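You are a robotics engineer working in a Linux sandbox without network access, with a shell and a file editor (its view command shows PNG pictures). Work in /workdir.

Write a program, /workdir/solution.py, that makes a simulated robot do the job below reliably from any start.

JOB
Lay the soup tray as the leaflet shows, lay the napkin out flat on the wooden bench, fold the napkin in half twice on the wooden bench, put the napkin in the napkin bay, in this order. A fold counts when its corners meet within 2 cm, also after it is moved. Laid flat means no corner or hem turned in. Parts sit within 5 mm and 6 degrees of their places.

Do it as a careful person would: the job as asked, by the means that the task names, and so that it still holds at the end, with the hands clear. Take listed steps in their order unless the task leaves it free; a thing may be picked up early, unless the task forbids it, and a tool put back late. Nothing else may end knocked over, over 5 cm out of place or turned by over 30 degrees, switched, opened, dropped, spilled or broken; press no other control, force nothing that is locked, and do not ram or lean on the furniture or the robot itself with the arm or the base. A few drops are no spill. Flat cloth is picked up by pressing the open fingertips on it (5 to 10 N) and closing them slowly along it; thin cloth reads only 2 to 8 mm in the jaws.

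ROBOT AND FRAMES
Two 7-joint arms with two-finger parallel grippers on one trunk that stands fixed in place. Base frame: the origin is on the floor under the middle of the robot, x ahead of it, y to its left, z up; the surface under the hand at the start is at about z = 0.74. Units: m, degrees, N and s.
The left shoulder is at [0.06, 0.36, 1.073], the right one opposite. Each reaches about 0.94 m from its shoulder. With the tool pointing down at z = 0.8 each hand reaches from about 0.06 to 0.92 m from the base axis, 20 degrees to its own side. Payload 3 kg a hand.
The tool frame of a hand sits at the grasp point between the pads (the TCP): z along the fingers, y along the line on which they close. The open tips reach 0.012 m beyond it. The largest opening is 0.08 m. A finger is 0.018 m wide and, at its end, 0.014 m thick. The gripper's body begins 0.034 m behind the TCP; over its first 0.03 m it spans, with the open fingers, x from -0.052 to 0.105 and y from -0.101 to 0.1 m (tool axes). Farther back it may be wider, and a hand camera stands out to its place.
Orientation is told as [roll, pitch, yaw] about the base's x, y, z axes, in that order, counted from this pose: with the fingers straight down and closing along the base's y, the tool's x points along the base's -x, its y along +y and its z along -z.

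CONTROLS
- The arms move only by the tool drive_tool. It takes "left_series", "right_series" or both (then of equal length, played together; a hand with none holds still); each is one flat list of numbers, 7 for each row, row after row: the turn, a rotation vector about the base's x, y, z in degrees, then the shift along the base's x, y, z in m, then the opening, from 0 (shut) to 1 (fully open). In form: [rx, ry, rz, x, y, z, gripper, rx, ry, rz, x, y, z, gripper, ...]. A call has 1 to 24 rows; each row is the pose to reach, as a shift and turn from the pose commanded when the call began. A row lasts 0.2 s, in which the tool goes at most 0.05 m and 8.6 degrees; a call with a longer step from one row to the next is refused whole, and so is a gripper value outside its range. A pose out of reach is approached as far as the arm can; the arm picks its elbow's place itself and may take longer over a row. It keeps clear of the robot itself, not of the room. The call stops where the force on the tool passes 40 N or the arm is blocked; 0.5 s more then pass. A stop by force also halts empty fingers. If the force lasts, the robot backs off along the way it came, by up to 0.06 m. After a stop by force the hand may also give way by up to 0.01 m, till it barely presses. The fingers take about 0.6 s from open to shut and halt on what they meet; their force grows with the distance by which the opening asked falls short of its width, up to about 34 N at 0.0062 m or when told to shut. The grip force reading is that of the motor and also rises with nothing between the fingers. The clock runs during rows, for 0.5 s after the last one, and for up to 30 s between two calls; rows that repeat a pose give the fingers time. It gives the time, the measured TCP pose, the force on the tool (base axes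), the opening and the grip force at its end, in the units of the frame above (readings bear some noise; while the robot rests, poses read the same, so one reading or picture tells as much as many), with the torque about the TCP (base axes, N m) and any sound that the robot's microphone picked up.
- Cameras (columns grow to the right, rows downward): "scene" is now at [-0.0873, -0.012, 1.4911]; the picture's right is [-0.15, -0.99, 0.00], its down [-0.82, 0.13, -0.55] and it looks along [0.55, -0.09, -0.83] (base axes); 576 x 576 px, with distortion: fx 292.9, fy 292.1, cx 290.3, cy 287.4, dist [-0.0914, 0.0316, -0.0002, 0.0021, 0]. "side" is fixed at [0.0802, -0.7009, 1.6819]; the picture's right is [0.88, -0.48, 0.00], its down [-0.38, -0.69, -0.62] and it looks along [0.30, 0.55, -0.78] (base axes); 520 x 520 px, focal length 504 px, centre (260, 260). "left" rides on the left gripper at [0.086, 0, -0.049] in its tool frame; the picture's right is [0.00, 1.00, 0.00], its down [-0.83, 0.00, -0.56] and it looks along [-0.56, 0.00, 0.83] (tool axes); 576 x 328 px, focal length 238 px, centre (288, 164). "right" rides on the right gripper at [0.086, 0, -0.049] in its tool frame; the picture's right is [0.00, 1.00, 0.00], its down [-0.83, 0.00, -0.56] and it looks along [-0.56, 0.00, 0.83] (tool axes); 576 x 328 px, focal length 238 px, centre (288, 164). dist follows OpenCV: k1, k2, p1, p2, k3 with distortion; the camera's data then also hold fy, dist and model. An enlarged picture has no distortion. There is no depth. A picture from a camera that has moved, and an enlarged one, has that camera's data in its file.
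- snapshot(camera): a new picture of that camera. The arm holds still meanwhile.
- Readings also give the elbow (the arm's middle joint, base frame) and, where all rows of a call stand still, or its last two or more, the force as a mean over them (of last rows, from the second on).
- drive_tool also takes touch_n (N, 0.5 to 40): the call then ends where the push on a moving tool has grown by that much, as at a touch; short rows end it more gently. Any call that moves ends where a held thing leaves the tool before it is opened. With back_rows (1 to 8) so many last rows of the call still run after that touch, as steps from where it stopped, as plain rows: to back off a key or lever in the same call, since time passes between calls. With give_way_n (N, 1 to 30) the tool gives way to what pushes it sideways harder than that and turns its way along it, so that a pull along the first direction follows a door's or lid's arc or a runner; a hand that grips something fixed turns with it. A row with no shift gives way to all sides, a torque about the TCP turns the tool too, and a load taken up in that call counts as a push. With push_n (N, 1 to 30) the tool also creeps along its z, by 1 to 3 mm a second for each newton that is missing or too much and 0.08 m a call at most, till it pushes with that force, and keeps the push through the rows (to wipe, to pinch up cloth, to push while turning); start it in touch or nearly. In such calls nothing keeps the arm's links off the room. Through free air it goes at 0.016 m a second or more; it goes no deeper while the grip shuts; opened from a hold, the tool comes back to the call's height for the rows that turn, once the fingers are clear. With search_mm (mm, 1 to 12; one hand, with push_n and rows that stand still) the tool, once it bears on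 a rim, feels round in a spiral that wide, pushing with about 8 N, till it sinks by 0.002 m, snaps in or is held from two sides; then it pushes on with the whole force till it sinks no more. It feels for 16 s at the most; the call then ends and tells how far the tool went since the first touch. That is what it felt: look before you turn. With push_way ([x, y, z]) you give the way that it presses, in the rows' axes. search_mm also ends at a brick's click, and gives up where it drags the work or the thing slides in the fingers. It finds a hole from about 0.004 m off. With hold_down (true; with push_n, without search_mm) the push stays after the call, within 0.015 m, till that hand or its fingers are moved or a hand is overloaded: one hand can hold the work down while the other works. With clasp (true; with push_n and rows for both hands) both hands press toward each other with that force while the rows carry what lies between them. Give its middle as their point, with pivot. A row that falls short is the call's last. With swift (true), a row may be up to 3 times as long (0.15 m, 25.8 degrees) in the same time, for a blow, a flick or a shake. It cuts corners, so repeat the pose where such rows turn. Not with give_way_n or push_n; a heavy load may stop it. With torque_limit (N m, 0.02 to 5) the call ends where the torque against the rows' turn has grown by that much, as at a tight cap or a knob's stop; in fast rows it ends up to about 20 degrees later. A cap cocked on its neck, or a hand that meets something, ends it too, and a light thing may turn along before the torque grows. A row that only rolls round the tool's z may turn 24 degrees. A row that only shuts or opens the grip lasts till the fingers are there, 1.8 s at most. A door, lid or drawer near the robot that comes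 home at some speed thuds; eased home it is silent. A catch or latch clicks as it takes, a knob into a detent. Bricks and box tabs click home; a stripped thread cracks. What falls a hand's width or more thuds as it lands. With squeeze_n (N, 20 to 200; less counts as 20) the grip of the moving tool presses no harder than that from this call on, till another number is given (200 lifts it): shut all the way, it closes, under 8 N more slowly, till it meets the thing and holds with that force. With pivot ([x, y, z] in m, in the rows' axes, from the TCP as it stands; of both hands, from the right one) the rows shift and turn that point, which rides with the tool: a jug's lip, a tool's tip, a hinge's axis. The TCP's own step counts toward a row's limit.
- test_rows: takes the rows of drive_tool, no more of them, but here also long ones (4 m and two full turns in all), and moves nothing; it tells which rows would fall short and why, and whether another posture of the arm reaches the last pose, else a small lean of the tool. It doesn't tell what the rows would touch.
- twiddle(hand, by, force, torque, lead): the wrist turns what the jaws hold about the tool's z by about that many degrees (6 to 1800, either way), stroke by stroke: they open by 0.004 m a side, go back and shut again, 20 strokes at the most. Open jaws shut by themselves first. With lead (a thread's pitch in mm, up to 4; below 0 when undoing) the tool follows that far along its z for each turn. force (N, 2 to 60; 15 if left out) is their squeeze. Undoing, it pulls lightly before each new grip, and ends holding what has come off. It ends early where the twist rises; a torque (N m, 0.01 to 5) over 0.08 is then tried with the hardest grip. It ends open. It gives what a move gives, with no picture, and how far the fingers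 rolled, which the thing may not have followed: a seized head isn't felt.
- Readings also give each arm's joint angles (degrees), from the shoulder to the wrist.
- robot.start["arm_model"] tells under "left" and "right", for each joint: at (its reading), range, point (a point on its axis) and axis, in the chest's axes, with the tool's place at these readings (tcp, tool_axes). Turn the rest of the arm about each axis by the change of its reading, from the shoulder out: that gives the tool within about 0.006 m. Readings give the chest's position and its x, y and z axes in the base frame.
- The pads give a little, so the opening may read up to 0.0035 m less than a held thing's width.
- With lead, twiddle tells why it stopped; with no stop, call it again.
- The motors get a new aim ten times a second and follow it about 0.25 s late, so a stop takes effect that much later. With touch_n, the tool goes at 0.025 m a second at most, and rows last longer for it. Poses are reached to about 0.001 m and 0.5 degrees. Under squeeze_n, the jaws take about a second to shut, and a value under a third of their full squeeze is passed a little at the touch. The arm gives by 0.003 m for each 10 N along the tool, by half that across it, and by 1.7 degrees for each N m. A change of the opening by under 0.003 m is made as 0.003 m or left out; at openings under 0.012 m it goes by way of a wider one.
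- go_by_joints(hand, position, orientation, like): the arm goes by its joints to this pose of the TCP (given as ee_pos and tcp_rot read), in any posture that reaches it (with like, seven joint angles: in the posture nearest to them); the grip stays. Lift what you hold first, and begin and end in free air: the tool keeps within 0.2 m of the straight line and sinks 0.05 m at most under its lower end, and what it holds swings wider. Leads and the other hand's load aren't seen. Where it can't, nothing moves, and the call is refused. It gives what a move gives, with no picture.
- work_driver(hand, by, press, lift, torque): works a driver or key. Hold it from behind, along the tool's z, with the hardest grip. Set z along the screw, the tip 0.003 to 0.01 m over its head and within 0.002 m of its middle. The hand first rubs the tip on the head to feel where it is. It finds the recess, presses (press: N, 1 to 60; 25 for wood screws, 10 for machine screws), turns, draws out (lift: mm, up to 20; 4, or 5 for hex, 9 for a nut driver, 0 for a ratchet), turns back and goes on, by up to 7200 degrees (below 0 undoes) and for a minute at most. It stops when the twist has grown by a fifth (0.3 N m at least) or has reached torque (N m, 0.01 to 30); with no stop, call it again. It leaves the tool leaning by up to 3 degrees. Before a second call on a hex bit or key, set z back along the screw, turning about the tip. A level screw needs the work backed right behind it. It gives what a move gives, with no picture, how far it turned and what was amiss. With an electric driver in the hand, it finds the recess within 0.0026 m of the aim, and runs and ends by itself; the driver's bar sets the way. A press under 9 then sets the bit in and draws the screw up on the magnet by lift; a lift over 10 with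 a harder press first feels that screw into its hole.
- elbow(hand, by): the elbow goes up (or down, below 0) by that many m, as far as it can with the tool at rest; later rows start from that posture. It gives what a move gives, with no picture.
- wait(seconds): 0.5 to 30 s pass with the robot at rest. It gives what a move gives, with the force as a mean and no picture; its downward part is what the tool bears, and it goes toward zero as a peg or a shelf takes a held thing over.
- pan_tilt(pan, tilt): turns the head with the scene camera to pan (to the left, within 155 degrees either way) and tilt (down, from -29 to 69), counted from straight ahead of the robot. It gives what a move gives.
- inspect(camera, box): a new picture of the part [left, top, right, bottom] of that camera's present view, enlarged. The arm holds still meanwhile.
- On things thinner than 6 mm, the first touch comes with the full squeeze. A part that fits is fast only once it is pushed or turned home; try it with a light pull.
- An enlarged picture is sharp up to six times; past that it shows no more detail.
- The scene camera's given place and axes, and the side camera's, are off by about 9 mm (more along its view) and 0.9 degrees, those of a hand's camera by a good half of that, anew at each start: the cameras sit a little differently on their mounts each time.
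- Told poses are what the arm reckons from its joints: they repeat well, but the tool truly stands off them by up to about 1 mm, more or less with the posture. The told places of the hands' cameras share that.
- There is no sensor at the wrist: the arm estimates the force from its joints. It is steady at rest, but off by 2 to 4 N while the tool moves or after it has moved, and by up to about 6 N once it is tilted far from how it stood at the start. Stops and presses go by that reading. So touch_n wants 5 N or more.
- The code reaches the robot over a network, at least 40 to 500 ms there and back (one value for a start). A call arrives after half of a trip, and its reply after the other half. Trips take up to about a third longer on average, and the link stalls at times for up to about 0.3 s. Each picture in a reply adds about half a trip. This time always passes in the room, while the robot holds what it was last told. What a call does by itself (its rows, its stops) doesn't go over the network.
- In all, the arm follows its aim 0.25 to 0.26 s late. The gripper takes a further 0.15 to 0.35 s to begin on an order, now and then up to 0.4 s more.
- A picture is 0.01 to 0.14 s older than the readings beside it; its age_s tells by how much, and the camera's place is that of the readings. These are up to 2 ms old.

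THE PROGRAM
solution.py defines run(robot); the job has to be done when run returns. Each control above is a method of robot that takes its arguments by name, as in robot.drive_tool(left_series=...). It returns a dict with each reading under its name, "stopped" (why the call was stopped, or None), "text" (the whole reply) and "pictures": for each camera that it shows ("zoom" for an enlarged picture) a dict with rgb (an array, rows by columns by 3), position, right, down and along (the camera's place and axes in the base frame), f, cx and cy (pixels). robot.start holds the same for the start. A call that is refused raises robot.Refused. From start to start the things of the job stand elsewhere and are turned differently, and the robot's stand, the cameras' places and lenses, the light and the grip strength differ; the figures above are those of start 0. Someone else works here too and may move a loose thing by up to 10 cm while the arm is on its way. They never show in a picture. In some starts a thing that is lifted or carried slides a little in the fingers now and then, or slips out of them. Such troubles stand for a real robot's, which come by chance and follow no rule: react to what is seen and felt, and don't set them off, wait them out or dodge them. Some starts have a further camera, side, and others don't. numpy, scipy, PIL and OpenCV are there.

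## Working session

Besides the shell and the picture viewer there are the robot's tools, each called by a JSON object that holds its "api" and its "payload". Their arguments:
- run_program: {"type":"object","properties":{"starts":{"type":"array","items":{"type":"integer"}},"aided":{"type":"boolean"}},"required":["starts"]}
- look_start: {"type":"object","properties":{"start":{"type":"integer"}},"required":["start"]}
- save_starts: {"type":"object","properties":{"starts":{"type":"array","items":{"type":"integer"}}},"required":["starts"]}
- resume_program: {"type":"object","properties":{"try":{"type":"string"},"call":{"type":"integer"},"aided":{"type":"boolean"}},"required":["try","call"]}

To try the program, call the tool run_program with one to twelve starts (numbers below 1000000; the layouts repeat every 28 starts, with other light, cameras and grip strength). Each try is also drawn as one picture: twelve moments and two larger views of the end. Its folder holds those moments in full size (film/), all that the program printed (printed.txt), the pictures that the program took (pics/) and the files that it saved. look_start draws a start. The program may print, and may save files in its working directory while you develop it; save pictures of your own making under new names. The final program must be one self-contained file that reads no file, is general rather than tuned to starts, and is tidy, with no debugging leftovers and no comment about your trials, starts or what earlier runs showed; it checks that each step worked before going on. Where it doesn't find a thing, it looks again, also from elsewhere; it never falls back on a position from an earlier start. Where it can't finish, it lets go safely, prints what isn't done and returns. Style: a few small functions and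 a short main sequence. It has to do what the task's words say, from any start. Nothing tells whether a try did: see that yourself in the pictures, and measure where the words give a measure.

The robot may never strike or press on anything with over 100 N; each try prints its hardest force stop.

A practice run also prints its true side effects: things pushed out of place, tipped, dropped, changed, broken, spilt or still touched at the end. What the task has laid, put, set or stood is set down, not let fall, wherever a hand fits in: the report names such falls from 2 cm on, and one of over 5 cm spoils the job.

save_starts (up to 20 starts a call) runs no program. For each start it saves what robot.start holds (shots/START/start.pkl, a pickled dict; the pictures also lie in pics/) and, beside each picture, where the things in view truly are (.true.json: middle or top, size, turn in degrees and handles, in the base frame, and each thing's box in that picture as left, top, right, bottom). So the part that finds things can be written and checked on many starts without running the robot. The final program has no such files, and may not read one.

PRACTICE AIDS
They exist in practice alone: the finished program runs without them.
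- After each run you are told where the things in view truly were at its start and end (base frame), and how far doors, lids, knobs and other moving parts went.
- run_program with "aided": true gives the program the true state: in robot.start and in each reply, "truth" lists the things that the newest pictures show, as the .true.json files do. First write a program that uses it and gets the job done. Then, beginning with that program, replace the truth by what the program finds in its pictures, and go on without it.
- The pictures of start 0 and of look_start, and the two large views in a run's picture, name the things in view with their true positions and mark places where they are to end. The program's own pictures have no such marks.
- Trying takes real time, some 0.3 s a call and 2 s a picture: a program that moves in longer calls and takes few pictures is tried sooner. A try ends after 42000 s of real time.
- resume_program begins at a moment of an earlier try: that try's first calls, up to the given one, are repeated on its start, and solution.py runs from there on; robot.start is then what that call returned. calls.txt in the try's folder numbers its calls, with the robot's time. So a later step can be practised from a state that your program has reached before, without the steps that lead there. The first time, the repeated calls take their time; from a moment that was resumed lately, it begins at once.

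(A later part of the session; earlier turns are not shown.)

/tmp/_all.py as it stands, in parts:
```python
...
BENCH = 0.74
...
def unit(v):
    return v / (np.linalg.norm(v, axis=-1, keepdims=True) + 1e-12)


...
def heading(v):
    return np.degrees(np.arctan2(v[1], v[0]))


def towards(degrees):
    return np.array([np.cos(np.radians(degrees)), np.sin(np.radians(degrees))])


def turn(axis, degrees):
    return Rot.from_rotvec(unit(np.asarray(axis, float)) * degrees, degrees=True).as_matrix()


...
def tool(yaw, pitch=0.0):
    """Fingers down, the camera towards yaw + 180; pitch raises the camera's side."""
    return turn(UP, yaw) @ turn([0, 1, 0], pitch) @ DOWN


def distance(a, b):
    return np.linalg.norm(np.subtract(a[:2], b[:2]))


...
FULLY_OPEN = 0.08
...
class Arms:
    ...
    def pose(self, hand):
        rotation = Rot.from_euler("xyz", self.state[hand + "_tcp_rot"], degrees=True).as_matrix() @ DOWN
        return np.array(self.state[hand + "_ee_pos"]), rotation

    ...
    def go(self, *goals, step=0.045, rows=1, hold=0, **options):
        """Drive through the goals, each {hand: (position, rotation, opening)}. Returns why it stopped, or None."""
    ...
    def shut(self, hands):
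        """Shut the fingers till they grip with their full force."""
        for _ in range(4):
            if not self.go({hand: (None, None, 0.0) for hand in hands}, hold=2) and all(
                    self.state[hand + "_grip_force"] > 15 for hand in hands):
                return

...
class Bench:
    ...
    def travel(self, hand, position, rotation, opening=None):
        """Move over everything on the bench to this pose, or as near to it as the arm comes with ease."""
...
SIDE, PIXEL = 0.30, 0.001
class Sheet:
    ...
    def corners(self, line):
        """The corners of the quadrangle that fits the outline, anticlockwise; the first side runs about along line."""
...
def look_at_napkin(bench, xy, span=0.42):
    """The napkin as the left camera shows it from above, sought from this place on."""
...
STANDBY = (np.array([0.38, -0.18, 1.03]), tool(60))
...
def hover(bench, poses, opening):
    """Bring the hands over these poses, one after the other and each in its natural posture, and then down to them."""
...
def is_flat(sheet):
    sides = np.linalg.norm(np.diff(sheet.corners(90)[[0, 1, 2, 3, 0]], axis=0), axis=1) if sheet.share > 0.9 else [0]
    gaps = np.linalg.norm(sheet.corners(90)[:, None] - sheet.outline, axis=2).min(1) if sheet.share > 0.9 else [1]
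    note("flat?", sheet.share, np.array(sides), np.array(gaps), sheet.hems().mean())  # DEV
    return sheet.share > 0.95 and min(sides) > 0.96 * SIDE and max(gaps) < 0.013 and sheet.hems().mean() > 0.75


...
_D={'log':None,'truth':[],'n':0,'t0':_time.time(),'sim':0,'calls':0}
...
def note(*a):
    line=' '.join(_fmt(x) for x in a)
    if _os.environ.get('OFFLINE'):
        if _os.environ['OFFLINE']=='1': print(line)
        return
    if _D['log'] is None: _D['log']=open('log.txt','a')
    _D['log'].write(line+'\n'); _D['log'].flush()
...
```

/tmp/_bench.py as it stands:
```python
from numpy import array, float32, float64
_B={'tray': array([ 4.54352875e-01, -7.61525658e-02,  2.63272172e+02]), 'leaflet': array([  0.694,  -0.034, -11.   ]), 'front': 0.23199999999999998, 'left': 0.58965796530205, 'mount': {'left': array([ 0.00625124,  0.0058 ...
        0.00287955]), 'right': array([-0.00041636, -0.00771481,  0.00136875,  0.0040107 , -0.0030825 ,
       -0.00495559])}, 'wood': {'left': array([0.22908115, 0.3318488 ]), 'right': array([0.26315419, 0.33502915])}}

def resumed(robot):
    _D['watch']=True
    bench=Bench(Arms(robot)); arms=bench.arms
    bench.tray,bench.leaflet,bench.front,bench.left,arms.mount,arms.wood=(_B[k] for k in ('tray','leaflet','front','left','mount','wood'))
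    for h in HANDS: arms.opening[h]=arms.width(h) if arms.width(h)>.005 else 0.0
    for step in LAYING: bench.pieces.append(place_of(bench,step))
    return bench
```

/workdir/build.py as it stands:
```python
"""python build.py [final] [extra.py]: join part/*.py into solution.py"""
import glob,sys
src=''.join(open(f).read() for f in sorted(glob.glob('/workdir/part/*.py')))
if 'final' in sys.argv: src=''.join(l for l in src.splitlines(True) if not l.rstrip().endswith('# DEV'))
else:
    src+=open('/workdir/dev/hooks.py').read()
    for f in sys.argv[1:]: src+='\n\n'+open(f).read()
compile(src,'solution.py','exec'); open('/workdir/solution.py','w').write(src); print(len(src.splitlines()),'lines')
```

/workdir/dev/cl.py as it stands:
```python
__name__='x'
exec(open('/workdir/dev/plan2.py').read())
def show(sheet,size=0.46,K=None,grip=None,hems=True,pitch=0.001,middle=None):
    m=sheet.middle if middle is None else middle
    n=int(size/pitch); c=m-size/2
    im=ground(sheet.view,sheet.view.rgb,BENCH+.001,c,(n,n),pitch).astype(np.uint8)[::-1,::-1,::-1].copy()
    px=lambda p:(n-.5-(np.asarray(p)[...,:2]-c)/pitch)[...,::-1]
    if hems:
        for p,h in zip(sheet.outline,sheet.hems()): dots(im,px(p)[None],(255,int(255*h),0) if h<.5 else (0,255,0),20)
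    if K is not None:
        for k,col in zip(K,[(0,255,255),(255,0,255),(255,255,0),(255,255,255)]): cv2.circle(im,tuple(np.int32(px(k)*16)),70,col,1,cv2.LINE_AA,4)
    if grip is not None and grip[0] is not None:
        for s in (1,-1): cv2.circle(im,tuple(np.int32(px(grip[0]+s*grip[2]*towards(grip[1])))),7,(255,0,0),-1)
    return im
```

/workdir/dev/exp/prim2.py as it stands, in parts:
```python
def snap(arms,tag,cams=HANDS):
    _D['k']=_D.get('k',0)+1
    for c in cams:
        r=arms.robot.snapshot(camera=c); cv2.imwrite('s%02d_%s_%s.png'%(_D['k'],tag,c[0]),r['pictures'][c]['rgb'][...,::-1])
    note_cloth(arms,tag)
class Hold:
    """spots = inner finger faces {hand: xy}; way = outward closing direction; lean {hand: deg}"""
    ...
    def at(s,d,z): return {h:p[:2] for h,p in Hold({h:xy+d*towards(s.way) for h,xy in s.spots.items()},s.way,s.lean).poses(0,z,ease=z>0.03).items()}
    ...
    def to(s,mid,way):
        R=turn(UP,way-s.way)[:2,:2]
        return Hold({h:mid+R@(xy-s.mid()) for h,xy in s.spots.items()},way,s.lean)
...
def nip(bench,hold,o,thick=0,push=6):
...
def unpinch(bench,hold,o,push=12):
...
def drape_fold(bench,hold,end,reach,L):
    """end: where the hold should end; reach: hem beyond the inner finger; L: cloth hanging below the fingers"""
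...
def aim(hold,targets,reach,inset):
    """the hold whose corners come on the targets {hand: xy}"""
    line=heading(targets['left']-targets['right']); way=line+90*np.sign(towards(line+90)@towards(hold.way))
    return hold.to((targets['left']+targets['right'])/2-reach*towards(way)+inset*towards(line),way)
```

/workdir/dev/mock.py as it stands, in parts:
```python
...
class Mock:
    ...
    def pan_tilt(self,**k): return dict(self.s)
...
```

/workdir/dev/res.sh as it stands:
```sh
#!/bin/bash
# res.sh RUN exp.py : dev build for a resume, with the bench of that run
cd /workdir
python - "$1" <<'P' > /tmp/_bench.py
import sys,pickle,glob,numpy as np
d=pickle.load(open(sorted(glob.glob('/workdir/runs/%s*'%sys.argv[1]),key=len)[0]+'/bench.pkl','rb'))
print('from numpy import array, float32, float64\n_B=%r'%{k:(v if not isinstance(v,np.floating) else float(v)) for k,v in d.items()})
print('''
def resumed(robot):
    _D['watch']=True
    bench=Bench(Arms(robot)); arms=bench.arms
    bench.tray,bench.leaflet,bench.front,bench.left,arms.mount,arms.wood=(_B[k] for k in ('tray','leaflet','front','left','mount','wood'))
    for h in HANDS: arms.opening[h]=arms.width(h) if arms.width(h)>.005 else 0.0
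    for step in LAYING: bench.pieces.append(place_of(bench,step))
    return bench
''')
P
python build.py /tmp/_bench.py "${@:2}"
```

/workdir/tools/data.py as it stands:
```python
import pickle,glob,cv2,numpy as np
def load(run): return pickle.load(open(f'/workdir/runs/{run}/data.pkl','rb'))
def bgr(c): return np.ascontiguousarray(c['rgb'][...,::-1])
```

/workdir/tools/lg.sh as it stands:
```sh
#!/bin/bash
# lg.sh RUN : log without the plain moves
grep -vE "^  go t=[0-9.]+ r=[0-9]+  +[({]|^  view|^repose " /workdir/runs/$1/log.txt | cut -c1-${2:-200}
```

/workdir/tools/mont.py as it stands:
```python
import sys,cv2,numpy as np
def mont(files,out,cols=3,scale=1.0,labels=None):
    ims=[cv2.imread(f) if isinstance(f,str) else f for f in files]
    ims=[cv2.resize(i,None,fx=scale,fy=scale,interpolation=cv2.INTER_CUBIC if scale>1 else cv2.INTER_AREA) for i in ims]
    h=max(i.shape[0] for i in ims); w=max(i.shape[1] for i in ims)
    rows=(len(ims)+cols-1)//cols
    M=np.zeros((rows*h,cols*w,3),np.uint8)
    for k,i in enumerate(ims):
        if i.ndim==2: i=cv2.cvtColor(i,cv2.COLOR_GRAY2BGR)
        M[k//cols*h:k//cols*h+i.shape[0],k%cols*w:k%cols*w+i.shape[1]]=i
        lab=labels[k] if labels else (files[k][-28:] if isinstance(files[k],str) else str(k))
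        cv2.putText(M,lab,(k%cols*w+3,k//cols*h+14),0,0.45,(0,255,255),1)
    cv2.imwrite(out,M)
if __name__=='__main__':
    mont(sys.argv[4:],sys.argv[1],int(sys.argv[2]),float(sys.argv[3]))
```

View /workdir/view/a.png

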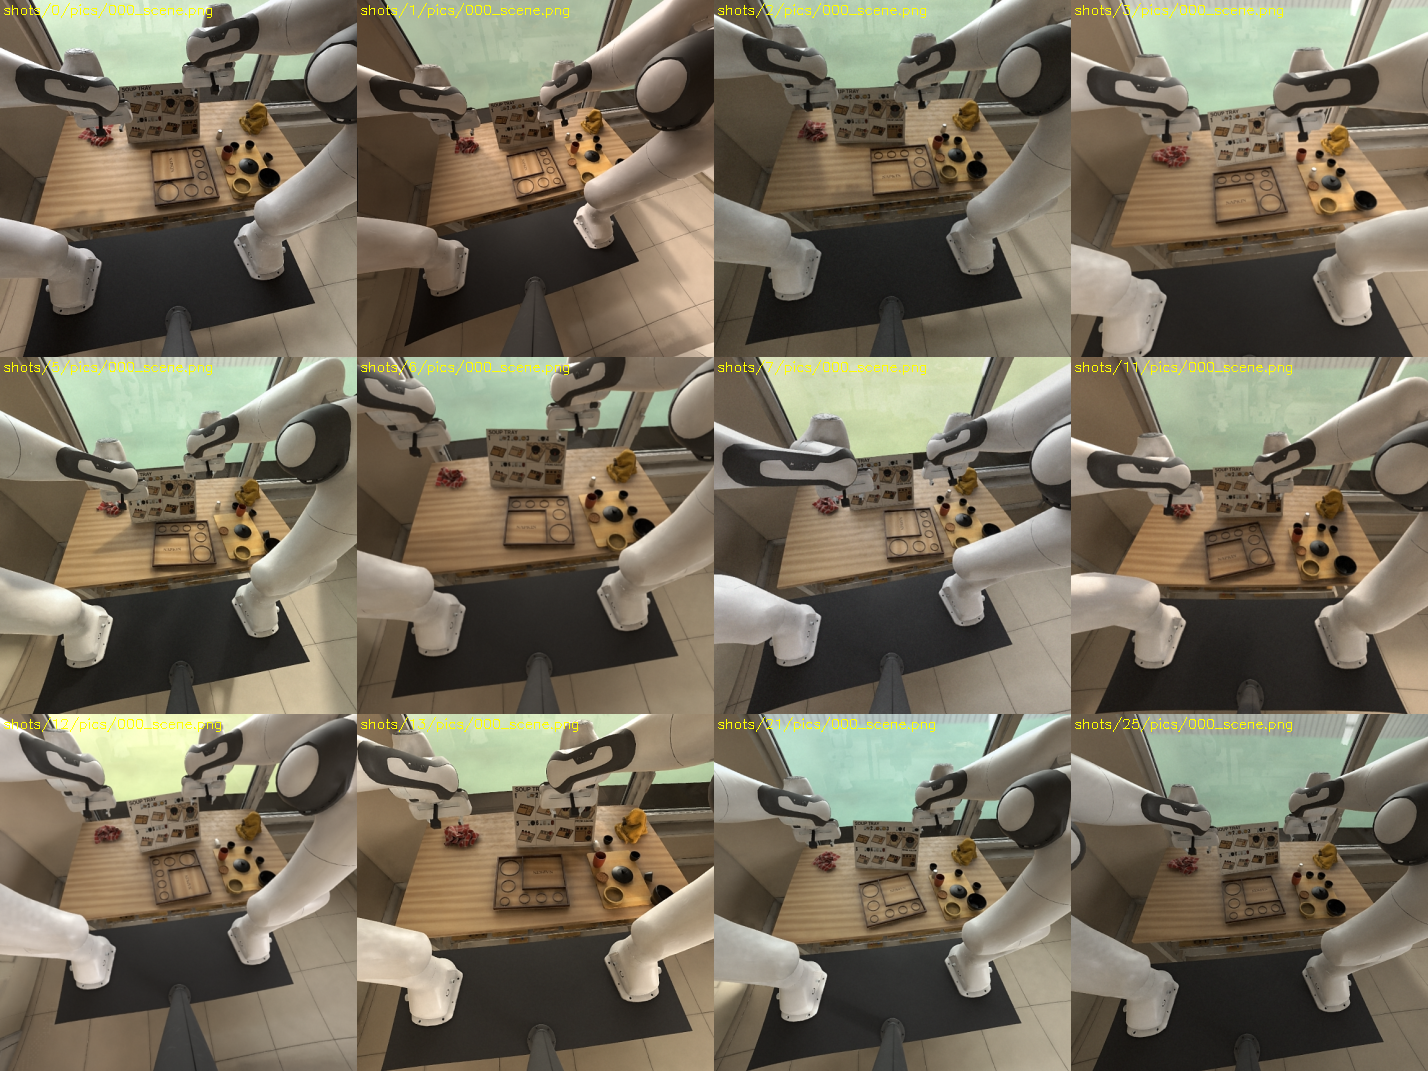

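```bash
cd /workdir; cat dev/lib.py; sed -n 1,60p part/20_views.py; python - <<'E'
import pickle,numpy as np,cv2
ims=[]
for s,left in ((12,.58),(21,.58),(11,.68),(7,.48)):
    st=pickle.load(open(f'shots/{s}/start.pkl','rb')); p=st['pictures']['scene']
    im=cv2.resize(p['rgb'][...,::-1].copy(),None,fx=1.5,fy=1.5)
    R=np.array([p['right'],p['down'],p['along']]); K=np.array([[p['f'],0,p['cx']],[0,p.get('fy',p['f']),p['cy']],[0,0,1]])
    for dy,col in ((0,(0,255,0)),(.2,(255,0,0)),(.4,(0,0,255)),(.6,(0,255,255))):
        P=np.array([[x,left+dy,0] for x in np.linspace(-.3,1.2,40)])
        q=cv2.projectPoints((P-p['position'])@R.T,np.zeros(3),np.zeros(3),K,np.array(p.get('dist',[0]*5),float))[0][:,0]*1.5
        for u in q: cv2.circle(im,tuple(int(v) for v in np.clip(u,-9999,9999)),1,col,-1)
    ims.append(im[:, :430])
cv2.imwrite('view/a.png',np.hstack(ims))
E
```

```text
import sys,glob,time,pickle,os; sys.path.insert(0,'/workdir/tools')
os.environ.setdefault('OFFLINE','1')
from data import load,bgr
from mont import mont
from truth import truth
_src=''.join(open(f).read() for f in sorted(glob.glob('/workdir/part/*.py')))+open('/workdir/dev/hooks.py').read()
open('/tmp/_all.py','w').write(_src)
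exec(compile(_src,'/tmp/_all.py','exec'))
DEV=_D
def dots(im,uv,col=(0,255,0),r=10):
    for u in np.clip(uv,-100,2000): cv2.circle(im,(int((u[0]-.5)*16),int((u[1]-.5)*16)),r,col,-1,cv2.LINE_AA,4)
KIND=_KIND
def rundir(run): return sorted(glob.glob('/workdir/runs/%s*'%run),key=len)[0]
def getview(run,n):
    c=pickle.load(open('%s/view%03d.pkl'%(rundir(run),n),'rb')); c['rgb']=cv2.imdecode(c['rgb'],1)
    v=View(c,c['mount'],c['wood']); p,R=c['tcp']; DEV['truth']=c['truth']
    for f in fingers(c['width']): v.free&=~v.cover(f@R.T+p,7)
    return v


# ---------------------------------------------------------------- pictures

class View:
    """A picture and its camera; mount is the camera's offset (turn, shift) in its own axes.

    tint holds log(red / green) and log(green / blue) less those of the bench's wood, light the log brightness.
    """

    def __init__(self, picture, mount=np.zeros(6), wood=(0.22, 0.35)):
        self.picture = picture
        self.rgb = picture["rgb"].astype(np.float32)
        self.smooth = cv2.GaussianBlur(self.rgb, (0, 0), 0.7)
        self.told = Rot.from_matrix([picture[k] for k in ("right", "down", "along")]).as_matrix()
        self.free = np.ones(self.rgb.shape[:2], np.uint8)
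        logs = np.log(cv2.GaussianBlur(self.rgb, (0, 0), 1.0) + 6)
        self.tint = logs[..., :2] - logs[..., 1:] - wood
        self.light = logs.mean(2) - np.percentile(logs.mean(2), 70)
        self.remount(mount)

    def remount(self, mount):
        self.eye = self.picture["position"] + mount[3:] @ self.told
        self.axes = Rot.from_rotvec(-mount[:3]).as_matrix() @ self.told

    def project(self, points):
        q = (points - self.eye) @ self.axes.T
        return q[..., :2] / np.maximum(q[..., 2:], 1e-3) * self.picture["f"] + [self.picture["cx"], self.picture["cy"]]

    def sample(self, image, pixels):
        """The image's values at these pixels, zero outside the picture."""
        flat = (pixels - 0.5).astype(np.float32).reshape(-1, pixels.shape[-2] if pixels.ndim > 2 else 1, 2)
        return cv2.remap(image, flat, None, cv2.INTER_LINEAR).reshape(pixels.shape[:-1] + image.shape[2:])

    def sees(self, points):
        return self.sample(self.free, self.project(points)) > 0

    def cover(self, points, grow=0):
        """The pixels within the points' hull, grown by so many pixels."""
        mask = np.zeros_like(self.free)
        points = points[(points - self.eye) @ self.axes[2] > 0.015]
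        if len(points):
            hull = cv2.convexHull(np.int32(np.clip(self.project(points), -4000, 4000)))
            cv2.fillConvexPoly(mask, hull, 1)
            if grow:
                cv2.polylines(mask, [hull], True, 1, 2 * grow)
        return mask

    def without(self, pieces):
        """The same view with these pieces masked out."""
        view = copy.copy(self)
        for piece in pieces:
            view.free = view.free & ~self.cover(piece.skin(), 2)
        return view

    def scale(self, points):
        """Pixels for each metre at these points."""
        return self.picture["f"] / np.maximum((points - self.eye) @ self.axes[2], 0.02)
```

View /workdir/view/a.png

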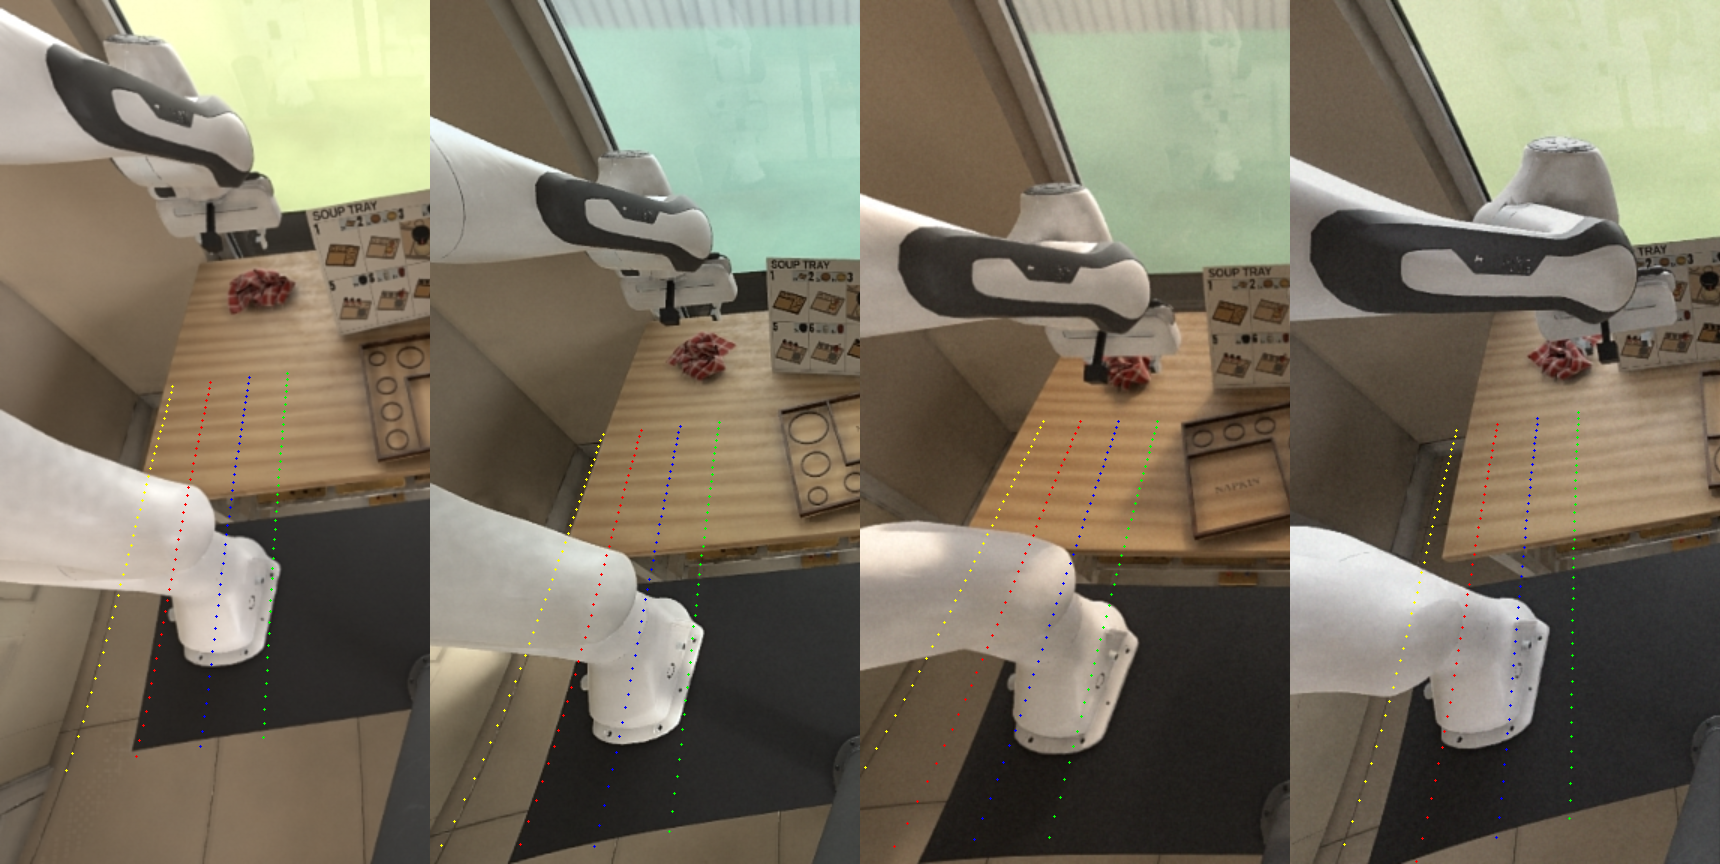

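```bash
cd /workdir
cat > dev/exp/prim3.py <<'E'
def slide(bench,xy,to,yaw=0,spin=0,o=0.06,push=6):
    arms=bench.arms
    hover(bench,{'left':(at(xy,BENCH+0.026),tool(yaw))},o)
    arms.go({'left':()},rows=7,push_n=push)
    z=arms.pose('left')[0][2]; snap(arms,'slide0',[])
    n=int(max(distance(xy,to)/0.012,abs(spin)/4))+1
    arms.go({'left':(at(to,z),tool(yaw+spin))},rows=n,hold=2,push_n=push)
    snap(arms,'slide1',['left'])
    arms.go({'left':(at(to,z+0.06),tool(yaw+spin))},rows=3)
def tipped(xy,z,tilt,way=90,yaw=0):
    """fingertips at (xy,z); the hand's body leans by tilt towards way"""
    R=turn(at(towards(way+90),0),tilt)@tool(yaw)
    return at(xy,BENCH+z)-0.012*R[:,2],R
def face_grip(bench,x,tilt=50):
    arms=bench.arms; y=bench.left+0.005
    bench.travel('left',*tipped((x,y+0.05),0.10,tilt),0.06)
    arms.go({'left':tipped((x,y+0.045),0.003,tilt)},{'left':tipped((x,y),0.003,tilt)},step=0.03,hold=1)
    snap(arms,'edge',['left'])
    arms.go({'left':(None,None,0.008)},rows=5); arms.shut(['left'])
    snap(arms,'face',['left'])
    return np.array([x,y])
def flip(bench,a,b,tilt=50,last=-22):
    arms=bench.arms; r=distance(a,b)/2
    P=lambda s,z,t:{'left':tipped(a+s*(b-a),z,t)}
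    arms.go(P(0.04,0.02,tilt-4),P(0.25,0.56*r,tilt/2),P(0.5,r-0.012,0),step=0.02)
    snap(arms,'apex',['left'])
    arms.go(P(0.75,0.62*r,last),P(0.93,0.035,last),step=0.02)
    snap(arms,'over',['left'])
def let_go(bench,b,way,z=0.009,last=-22,yaw=0):
    arms=bench.arms; w=towards(way)
    T=lambda d,h,t=last:tipped(b+d*w,h,-t,way,yaw)
    arms.go({'left':T(0,z)},step=0.015,hold=1)
    snap(arms,'low',['left'])
    arms.go({'left':(*T(0.004,z+0.002),0.016)},rows=3,hold=2)
    snap(arms,'open',['left'])
    arms.go({'left':T(0.045,z+0.002)},step=0.012)
    arms.go({'left':T(0.05,0.06)},rows=2)
    snap(arms,'gone',['left'])
E
cat > dev/exp/e57.py <<'E'
def run(robot):
    bench=resumed(robot); arms=bench.arms
    robot.pan_tilt(pan=35,tilt=52)
    bench.travel('right',*STANDBY,FULLY_OPEN)
    sheet=look_at_napkin(bench,(0.47,0.35)); note('flat',is_flat(sheet),bench.tray,bench.left)
    if sheet.share<0.9: return
    K=_D['K'][:,:2].copy(); order=np.argsort(-K[:,0]); r,l=sorted(order[:2],key=lambda i:K[i,1]); fr,fl=sorted(order[2:],key=lambda i:K[i,1])
    line=heading(K[l]-K[r]); way=line-90; o=0.040; reach=o+0.013; u=towards(line); w=towards(way)
    hold=Hold({'right':K[r]-reach*w+0.011*u,'left':K[l]-reach*w-0.011*u},way,dict(left=0,right=0))
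    if not nip(bench,hold,o): return
    end=hold.to(np.array([0.52,0.31]),0)
    drape_fold(bench,hold,end,reach,SIDE-reach+0.003)
    K=_D['K'][:,:2]; end=aim(end,{'right':K[fr],'left':K[fl]},reach-0.006,0)
    unpinch(bench,end,o)
    bench.travel('right',*STANDBY)
    sheet=look_at_napkin(bench,(0.50,0.31),0.33)
    fold2(bench,sheet)
def fold2(bench,sheet):
    arms=bench.arms
    C=sheet.corners(90); note('C',C)   # 0 far right, 1 far left, 2 near left, 3 near right
    line=heading(C[1]-C[0]); E=C[1]+0.07*towards(line+90)
    slide(bench,E-0.07*towards(line),np.array([E[0],bench.left+0.027-0.07]),line-90,90-line)
    sheet=look_at_napkin(bench,(E[0],bench.left-0.12),0.33)
    K=_D['K'][:,:2].copy(); order=np.argsort(-K[:,1]); A,B=K[order[:2]].mean(0),K[order[2:]].mean(0)
    a=face_grip(bench,A[0]-0.06)
    u=unit(A-B); b=a-u*(2*(a-(A+B)/2)@u)
    flip(bench,a,b)
    K=_D['K'][:,:2]; note('lower moved',K[order[2:]].mean(0)-B)
    let_go(bench,b+K[order[2:]].mean(0)-B,heading(b-a))
    sheet=look_at_napkin(bench,b+0.06*u,0.26)
E
dev/res.sh 047_start6 dev/exp/prim2.py dev/exp/prim3.py dev/exp/e57.py; grep -n "^_B" /tmp/_bench.py | cut -c1-400
```

```text
1756 lines
2:_B={'tray': array([ 4.54352875e-01, -7.61525658e-02,  2.63272172e+02]), 'leaflet': array([  0.694,  -0.034, -11.   ]), 'front': 0.23199999999999998, 'left': 0.58965796530205, 'mount': {'left': array([ 0.00625124,  0.00586224,  0.00426287, -0.00252452,  0.00456065,
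```

{"api": "resume_program", "payload": {"try": "007_start6", "call": 51, "aided": true}}

```text
start 6: the program ran to its end; ended at 217 s after 88 calls; force stops 0; side effects: none; picture: runs/057_start6/film.png
truly, at the start (base frame, m): soup tray middle [0.454, -0.077, 0.751], turned -97.0 degrees; straw bowl stand middle [0.269, -0.413, 0.762], turned -96.0 degrees; clay soup bowl middle [0.304, -0.546, 0.781], turned -171.0 degrees; soup bowl lid middle [0.432, -0.456, 0.771], turned -88.0 degrees; sauce dish middle [0.563, -0.413, 0.767], turned -88.0 degrees; sauce dish middle [0.541, -0.547, 0.767], turned -50.0 degrees; sauce dish middle [0.429, -0.552, 0.767], turned -81.0 degrees; cork coaster middle [0.42, -0.352, 0.757], turned -88.0 degrees; red clay tumbler middle [0.504, -0.349, 0.786], turned -88.0 degrees; salt shaker middle [0.664, -0.412, 0.769], turned 148.0 degrees; napkin middle [0.834, 0.411, 0.758], its own corners [[0.805, 0.379, 0.741], [0.777, 0.456, 0.78], [0.783, 0.482, 0.741], [0.909, 0.354, 0.741]], 26% lying open; wooden bench top [0.63, -0.1, 0.74], turned -90.0 degrees; napkin bay top [0.414, -0.01, 0.746], turned -97.0 degrees; tray leaflet middle [0.785, -0.052, 0.873], turned -101.0 degrees; table ware board middle [0.429, -0.438, 0.745], turned -88.0 degrees
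truly, at the end (base frame, m): soup tray middle [0.454, -0.077, 0.751], turned -97.0 degrees; straw bowl stand middle [0.269, -0.413, 0.762], turned -96.0 degrees; clay soup bowl middle [0.304, -0.546, 0.781], turned -171.0 degrees; soup bowl lid middle [0.432, -0.456, 0.771], turned -88.0 degrees; sauce dish middle [0.563, -0.413, 0.767], turned -88.0 degrees; sauce dish middle [0.541, -0.547, 0.767], turned -50.0 degrees; sauce dish middle [0.429, -0.552, 0.767], turned -81.0 degrees; cork coaster middle [0.42, -0.352, 0.757], turned -88.0 degrees; red clay tumbler middle [0.504, -0.349, 0.786], turned -88.0 degrees; salt shaker middle [0.664, -0.412, 0.769], turned 148.0 degrees; napkin middle [0.554, 0.407, 0.747], its own corners [[0.597, 0.303, 0.742], [0.619, 0.313, 0.741], [0.661, 0.499, 0.741], [0.603, 0.318, 0.749]], 33% lying open; wooden bench top [0.63, -0.1, 0.74], turned -90.0 degrees; napkin bay top [0.414, -0.01, 0.746], turned -97.0 degrees; table ware board middle [0.429, -0.438, 0.745], turned -88.0 degrees
```

```bash
cd /workdir; tools/lg.sh 057_start6 200; python dev/sheets.py 450 057_start6 >/dev/null; cp view/a.png view/b.png; cd runs/057_start6; python ../../tools/mont.py ../../view/a.png 3 0.9 s09*l.png s1*_l.png
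```

```text
 sheet v1 share 0.977 whole 1 [0.4431 0.3953] NAP open 0.95 top 0.750 d [307, 284, 296, 299, 428, 411] K [[594, 240, 741], [288, 265, 742], [298, 549, 745], [594, 539, 741]]
flat? 0.9767 [0.3006 0.2942 0.2911 0.299] [0.0062 0.0039 0.0017 0.0071] 0.8603
flat True [0.4544 -0.0762 263.3] 0.5897
sunk (1.6 1.4)
  pressed (0.04 0.0398) NAP open 0.95 top 0.750 d [307, 284, 297, 298, 427, 411] K [[594, 241, 740], [288, 265, 742], [298, 549, 745], [595, 539, 740]]
  nipped (0.0022 0.0022) NAP open 0.83 top 0.756 d [243, 292, 263, 300, 397, 381] K [[558, 239, 740], [315, 247, 742], [297, 538, 745], [560, 539, 740]]
  hang (0.0022 0.0022) NAP open 0.11 top 1.033 d [232, 289, 247, 298, 381, 377] K [[659, 163, 1011], [634, 159, 780], [634, 447, 759], [650, 461, 1005]]
  half (0.0022 0.0022) NAP open 0.57 top 0.813 d [116, 292, 134, 299, 319, 323] K [[493, 161, 791], [598, 160, 741], [613, 452, 741], [487, 460, 785]]
sunk (1.8 2.6)
  down (0.0022 0.0022) NAP open 0.47 top 0.762 d [33, 292, 30, 297, 297, 296] K [[567, 160, 741], [600, 161, 742], [613, 453, 741], [583, 457, 741]]
  opened (0.04 0.0396) NAP open 0.46 top 0.757 d [33, 290, 5, 298, 296, 292] K [[603, 158, 742], [635, 165, 749], [619, 454, 740], [614, 456, 741]]
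  released (0.0405 0.0403) NAP open 0.47 top 0.758 d [28, 293, 4, 298, 302, 289] K [[610, 153, 741], [636, 163, 747], [618, 455, 741], [617, 451, 742]]
 sheet v2 share 0.474 whole 0 [0.5499 0.3006] NAP open 0.47 top 0.758 d [28, 293, 4, 298, 302, 289] K [[610, 153, 741], [636, 163, 747], [618, 455, 741], [617, 451, 742]]
 sheet v3 share 0.479 whole 1 [0.5511 0.3008] NAP open 0.47 top 0.758 d [28, 293, 4, 298, 302, 289] K [[610, 153, 741], [636, 163, 747], [618, 455, 741], [617, 451, 742]]
C [0.6309 0.1624 0.6142 0.4567 0.461 0.4524 0.4999 0.1475]
  slide0 (0.0601 0.0403) NAP open 0.47 top 0.758 d [28, 293, 4, 298, 302, 289] K [[610, 153, 741], [636, 163, 747], [618, 455, 741], [617, 451, 742]]
  slide1 (0.0601 0.0403) NAP open 0.47 top 0.761 d [23, 295, 10, 301, 302, 294] K [[595, 312, 743], [617, 318, 747], [618, 613, 732], [618, 612, 742]]
 sheet v4 share 0.464 whole 1 [0.5424 0.4603] NAP open 0.47 top 0.761 d [24, 293, 9, 299, 300, 292] K [[594, 312, 743], [617, 318, 747], [618, 610, 725], [618, 610, 734]]
  edge (0.0601 0.0403) NAP open 0.47 top 0.761 d [24, 293, 9, 299, 300, 292] K [[594, 312, 743], [617, 318, 747], [618, 610, 725], [618, 610, 734]]
  face (0.0018 0.0403) NAP open 0.46 top 0.761 d [24, 292, 15, 297, 299, 290] K [[594, 312, 743], [617, 318, 747], [618, 609, 725], [614, 608, 739]]
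  apex (0.0018 0.0403) NAP open 0.39 top 0.866 d [23, 298, 167, 228, 305, 223] K [[595, 312, 743], [617, 318, 747], [616, 616, 739], [580, 507, 860]]
  over (0.0018 0.0403) NAP open 0.34 top 0.787 d [25, 214, 195, 52, 227, 45] K [[594, 310, 743], [617, 318, 746], [657, 528, 741], [606, 344, 781]]
lower moved [0 -0.001]
  low (0.0018 0.0403) NAP open 0.33 top 0.773 d [23, 189, 184, 24, 203, 25] K [[598, 306, 745], [619, 315, 741], [660, 499, 741], [605, 324, 759]]
  open (0.0154 0.0403) NAP open 0.33 top 0.772 d [24, 191, 189, 18, 206, 18] K [[597, 303, 742], [619, 313, 741], [661, 499, 741], [603, 319, 748]]
  gone (0.0156 0.0403) NAP open 0.33 top 0.772 d [24, 191, 190, 18, 206, 19] K [[597, 303, 742], [619, 313, 741], [661, 499, 741], [603, 318, 749]]
 sheet v5 share 0.334 whole 0 [0.5627 0.421] NAP open 0.33 top 0.772 d [24, 191, 190, 18, 206, 19] K [[597, 303, 742], [619, 313, 741], [661, 499, 741], [603, 318, 749]]
 sheet v6 share 0.333 whole 1 [0.5627 0.4197] NAP open 0.33 top 0.772 d [24, 191, 190, 18, 206, 19] K [[597, 303, 742], [619, 313, 741], [661, 499, 741], [603, 318, 749]]
```

View /workdir/view/a.png

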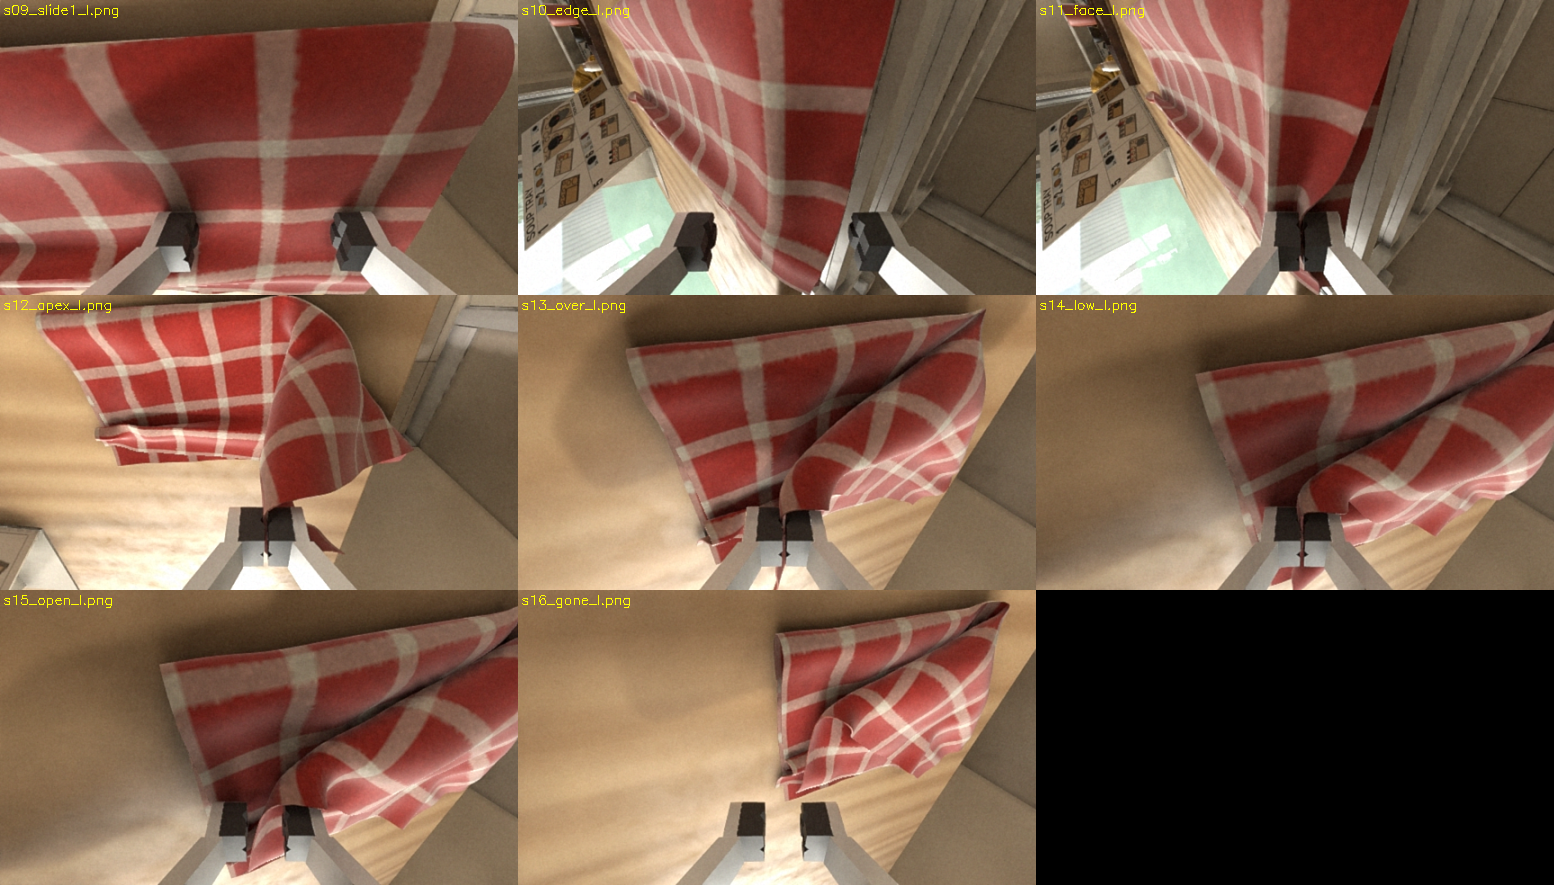

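View /workdir/view/b.png

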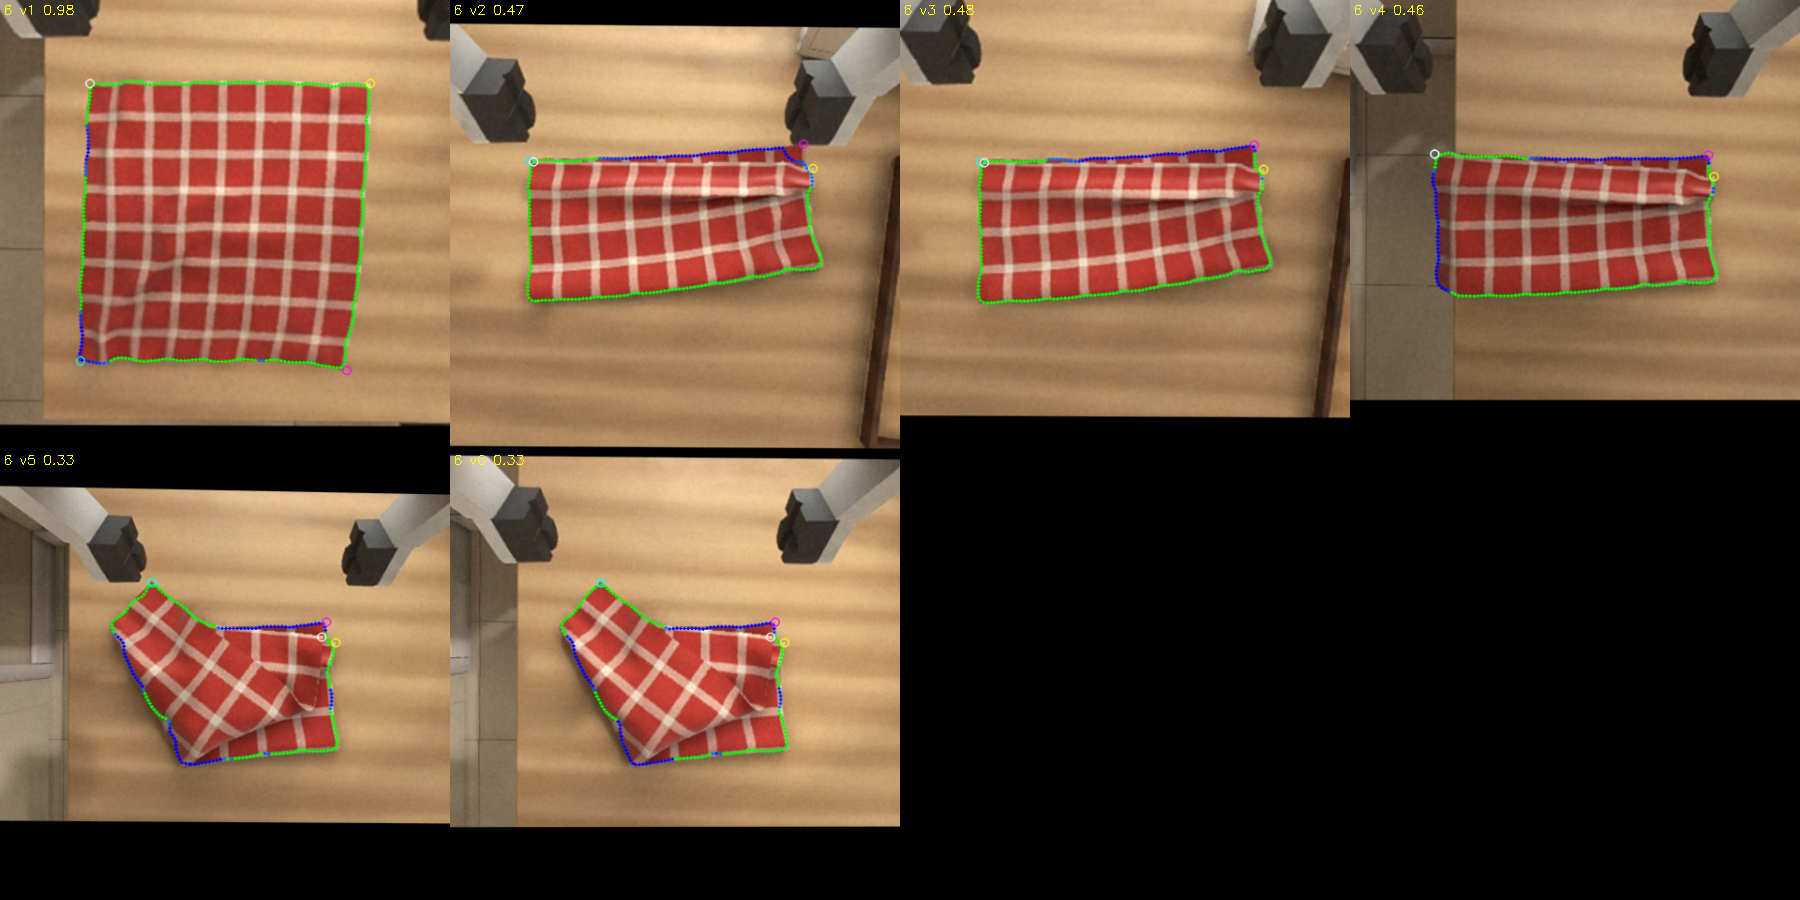

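```bash
cd /workdir; grep -n "push_n" runs/057_start6/log.txt | cut -c1-330 | head; grep -n "" runs/057_start6/calls.txt | sed -n 85,140p | cut -c1-90 | grep -n snapshot | head -30; cd runs/057_start6; python ../../tools/mont.py ../../view/a.png 2 1.3 s04*.png s05*.png s06*.png
```

```text
12:  go t=132.7 r=37  {'push_n': 6} (l [0.5613 0.5283 0.7536] [-0.1 -0.1 -89.9] err 10.4 [-1.2 0.2 4] 0.04 0.1) (r [0.5621 0.2518 0.7534] [-0.1 -0.1 89.9] err 10.7 [-2.2 -2.4 4.6] 0.0398 0)
15:  go t=136.1 r=55  {'push_n': 6} (l [0.5456 0.5278 0.7535] [0.1 0 -90] err 0.6 [2.6 -0.3 6.4] 0.0121 0) (r [0.5458 0.2509 0.7533] [0.3 0 90.1] err 0.8 [-1.6 -2.3 5] 0.0084 0.4)
26:  go t=154.4 r=148  {'push_n': 6} (l [0.5659 0.4465 0.7539] [0.2 0.2 -93.2] err 4.6 [-0.6 -0.3 6.4] 0.0022 23.1) (r [0.5522 0.1708 0.7548] [-0.1 -0.3 86.8] err 3.7 [-1.9 -1.8 6] 0.0022 13)
27:  go t=155.7 r=156  {'push_n': 12} (l [0.5661 0.4466 0.7538] [0.3 0.2 -93.2] err 0.2 [0.5 0 8] 0.0022 23.5) (r [0.5527 0.1715 0.7546] [-0.2 -0.4 86.9] err 0.9 [-3.7 -3.2 12.5] 0.0022 12.6)
30:  go t=159.1 r=177  {'push_n': 12} (l [0.5854 0.4464 0.7541] [0.1 0 -92.5] err 0.8 [-2.2 0.2 10.4] 0.04 0.1) (r [0.57 0.1707 0.7546] [-0.3 0 87.1] err 2.2 [-3.6 0.6 11.9] 0.0396 0)
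45:  go t=177.2 r=214  {'push_n': 6} (l [0.548 0.3829 0.754] [-0.1 0 3.1] err 12 [-0.3 0.8 2.7] 0.0601 0.1)
47:  go t=181.1 r=238  {'push_n': 6} (l [0.5446 0.5473 0.754] [0 -0.3 -0.2] err 0.7 [0.5 -2.1 5.7] 0.0601 0.3)
2:86:86 159.2 s snapshot
3:87:87 159.3 s snapshot
4:88:88 159.4 s snapshot
6:90:90 160.7 s snapshot
7:91:91 160.9 s snapshot
8:92:92 161.0 s snapshot
11:95:95 168.0 s snapshot
13:97:97 169.4 s snapshot
18:102:102 177.3 s snapshot
20:104:104 181.2 s snapshot
21:105:105 181.4 s snapshot
24:108:108 185.3 s snapshot
27:111:111 191.2 s snapshot
28:112:112 191.3 s snapshot
34:118:118 199.1 s snapshot
35:119:119 199.2 s snapshot
37:121:121 203.1 s snapshot
38:122:122 203.2 s snapshot
40:124:124 205.5 s snapshot
41:125:125 205.6 s snapshot
43:127:127 207.1 s snapshot
44:128:128 207.2 s snapshot
46:130:130 208.9 s snapshot
47:131:131 209.1 s snapshot
50:134:134 212.3 s snapshot
51:135:135 212.4 s snapshot
53:137:137 215.2 s snapshot
55:139:139 216.6 s snapshot
```

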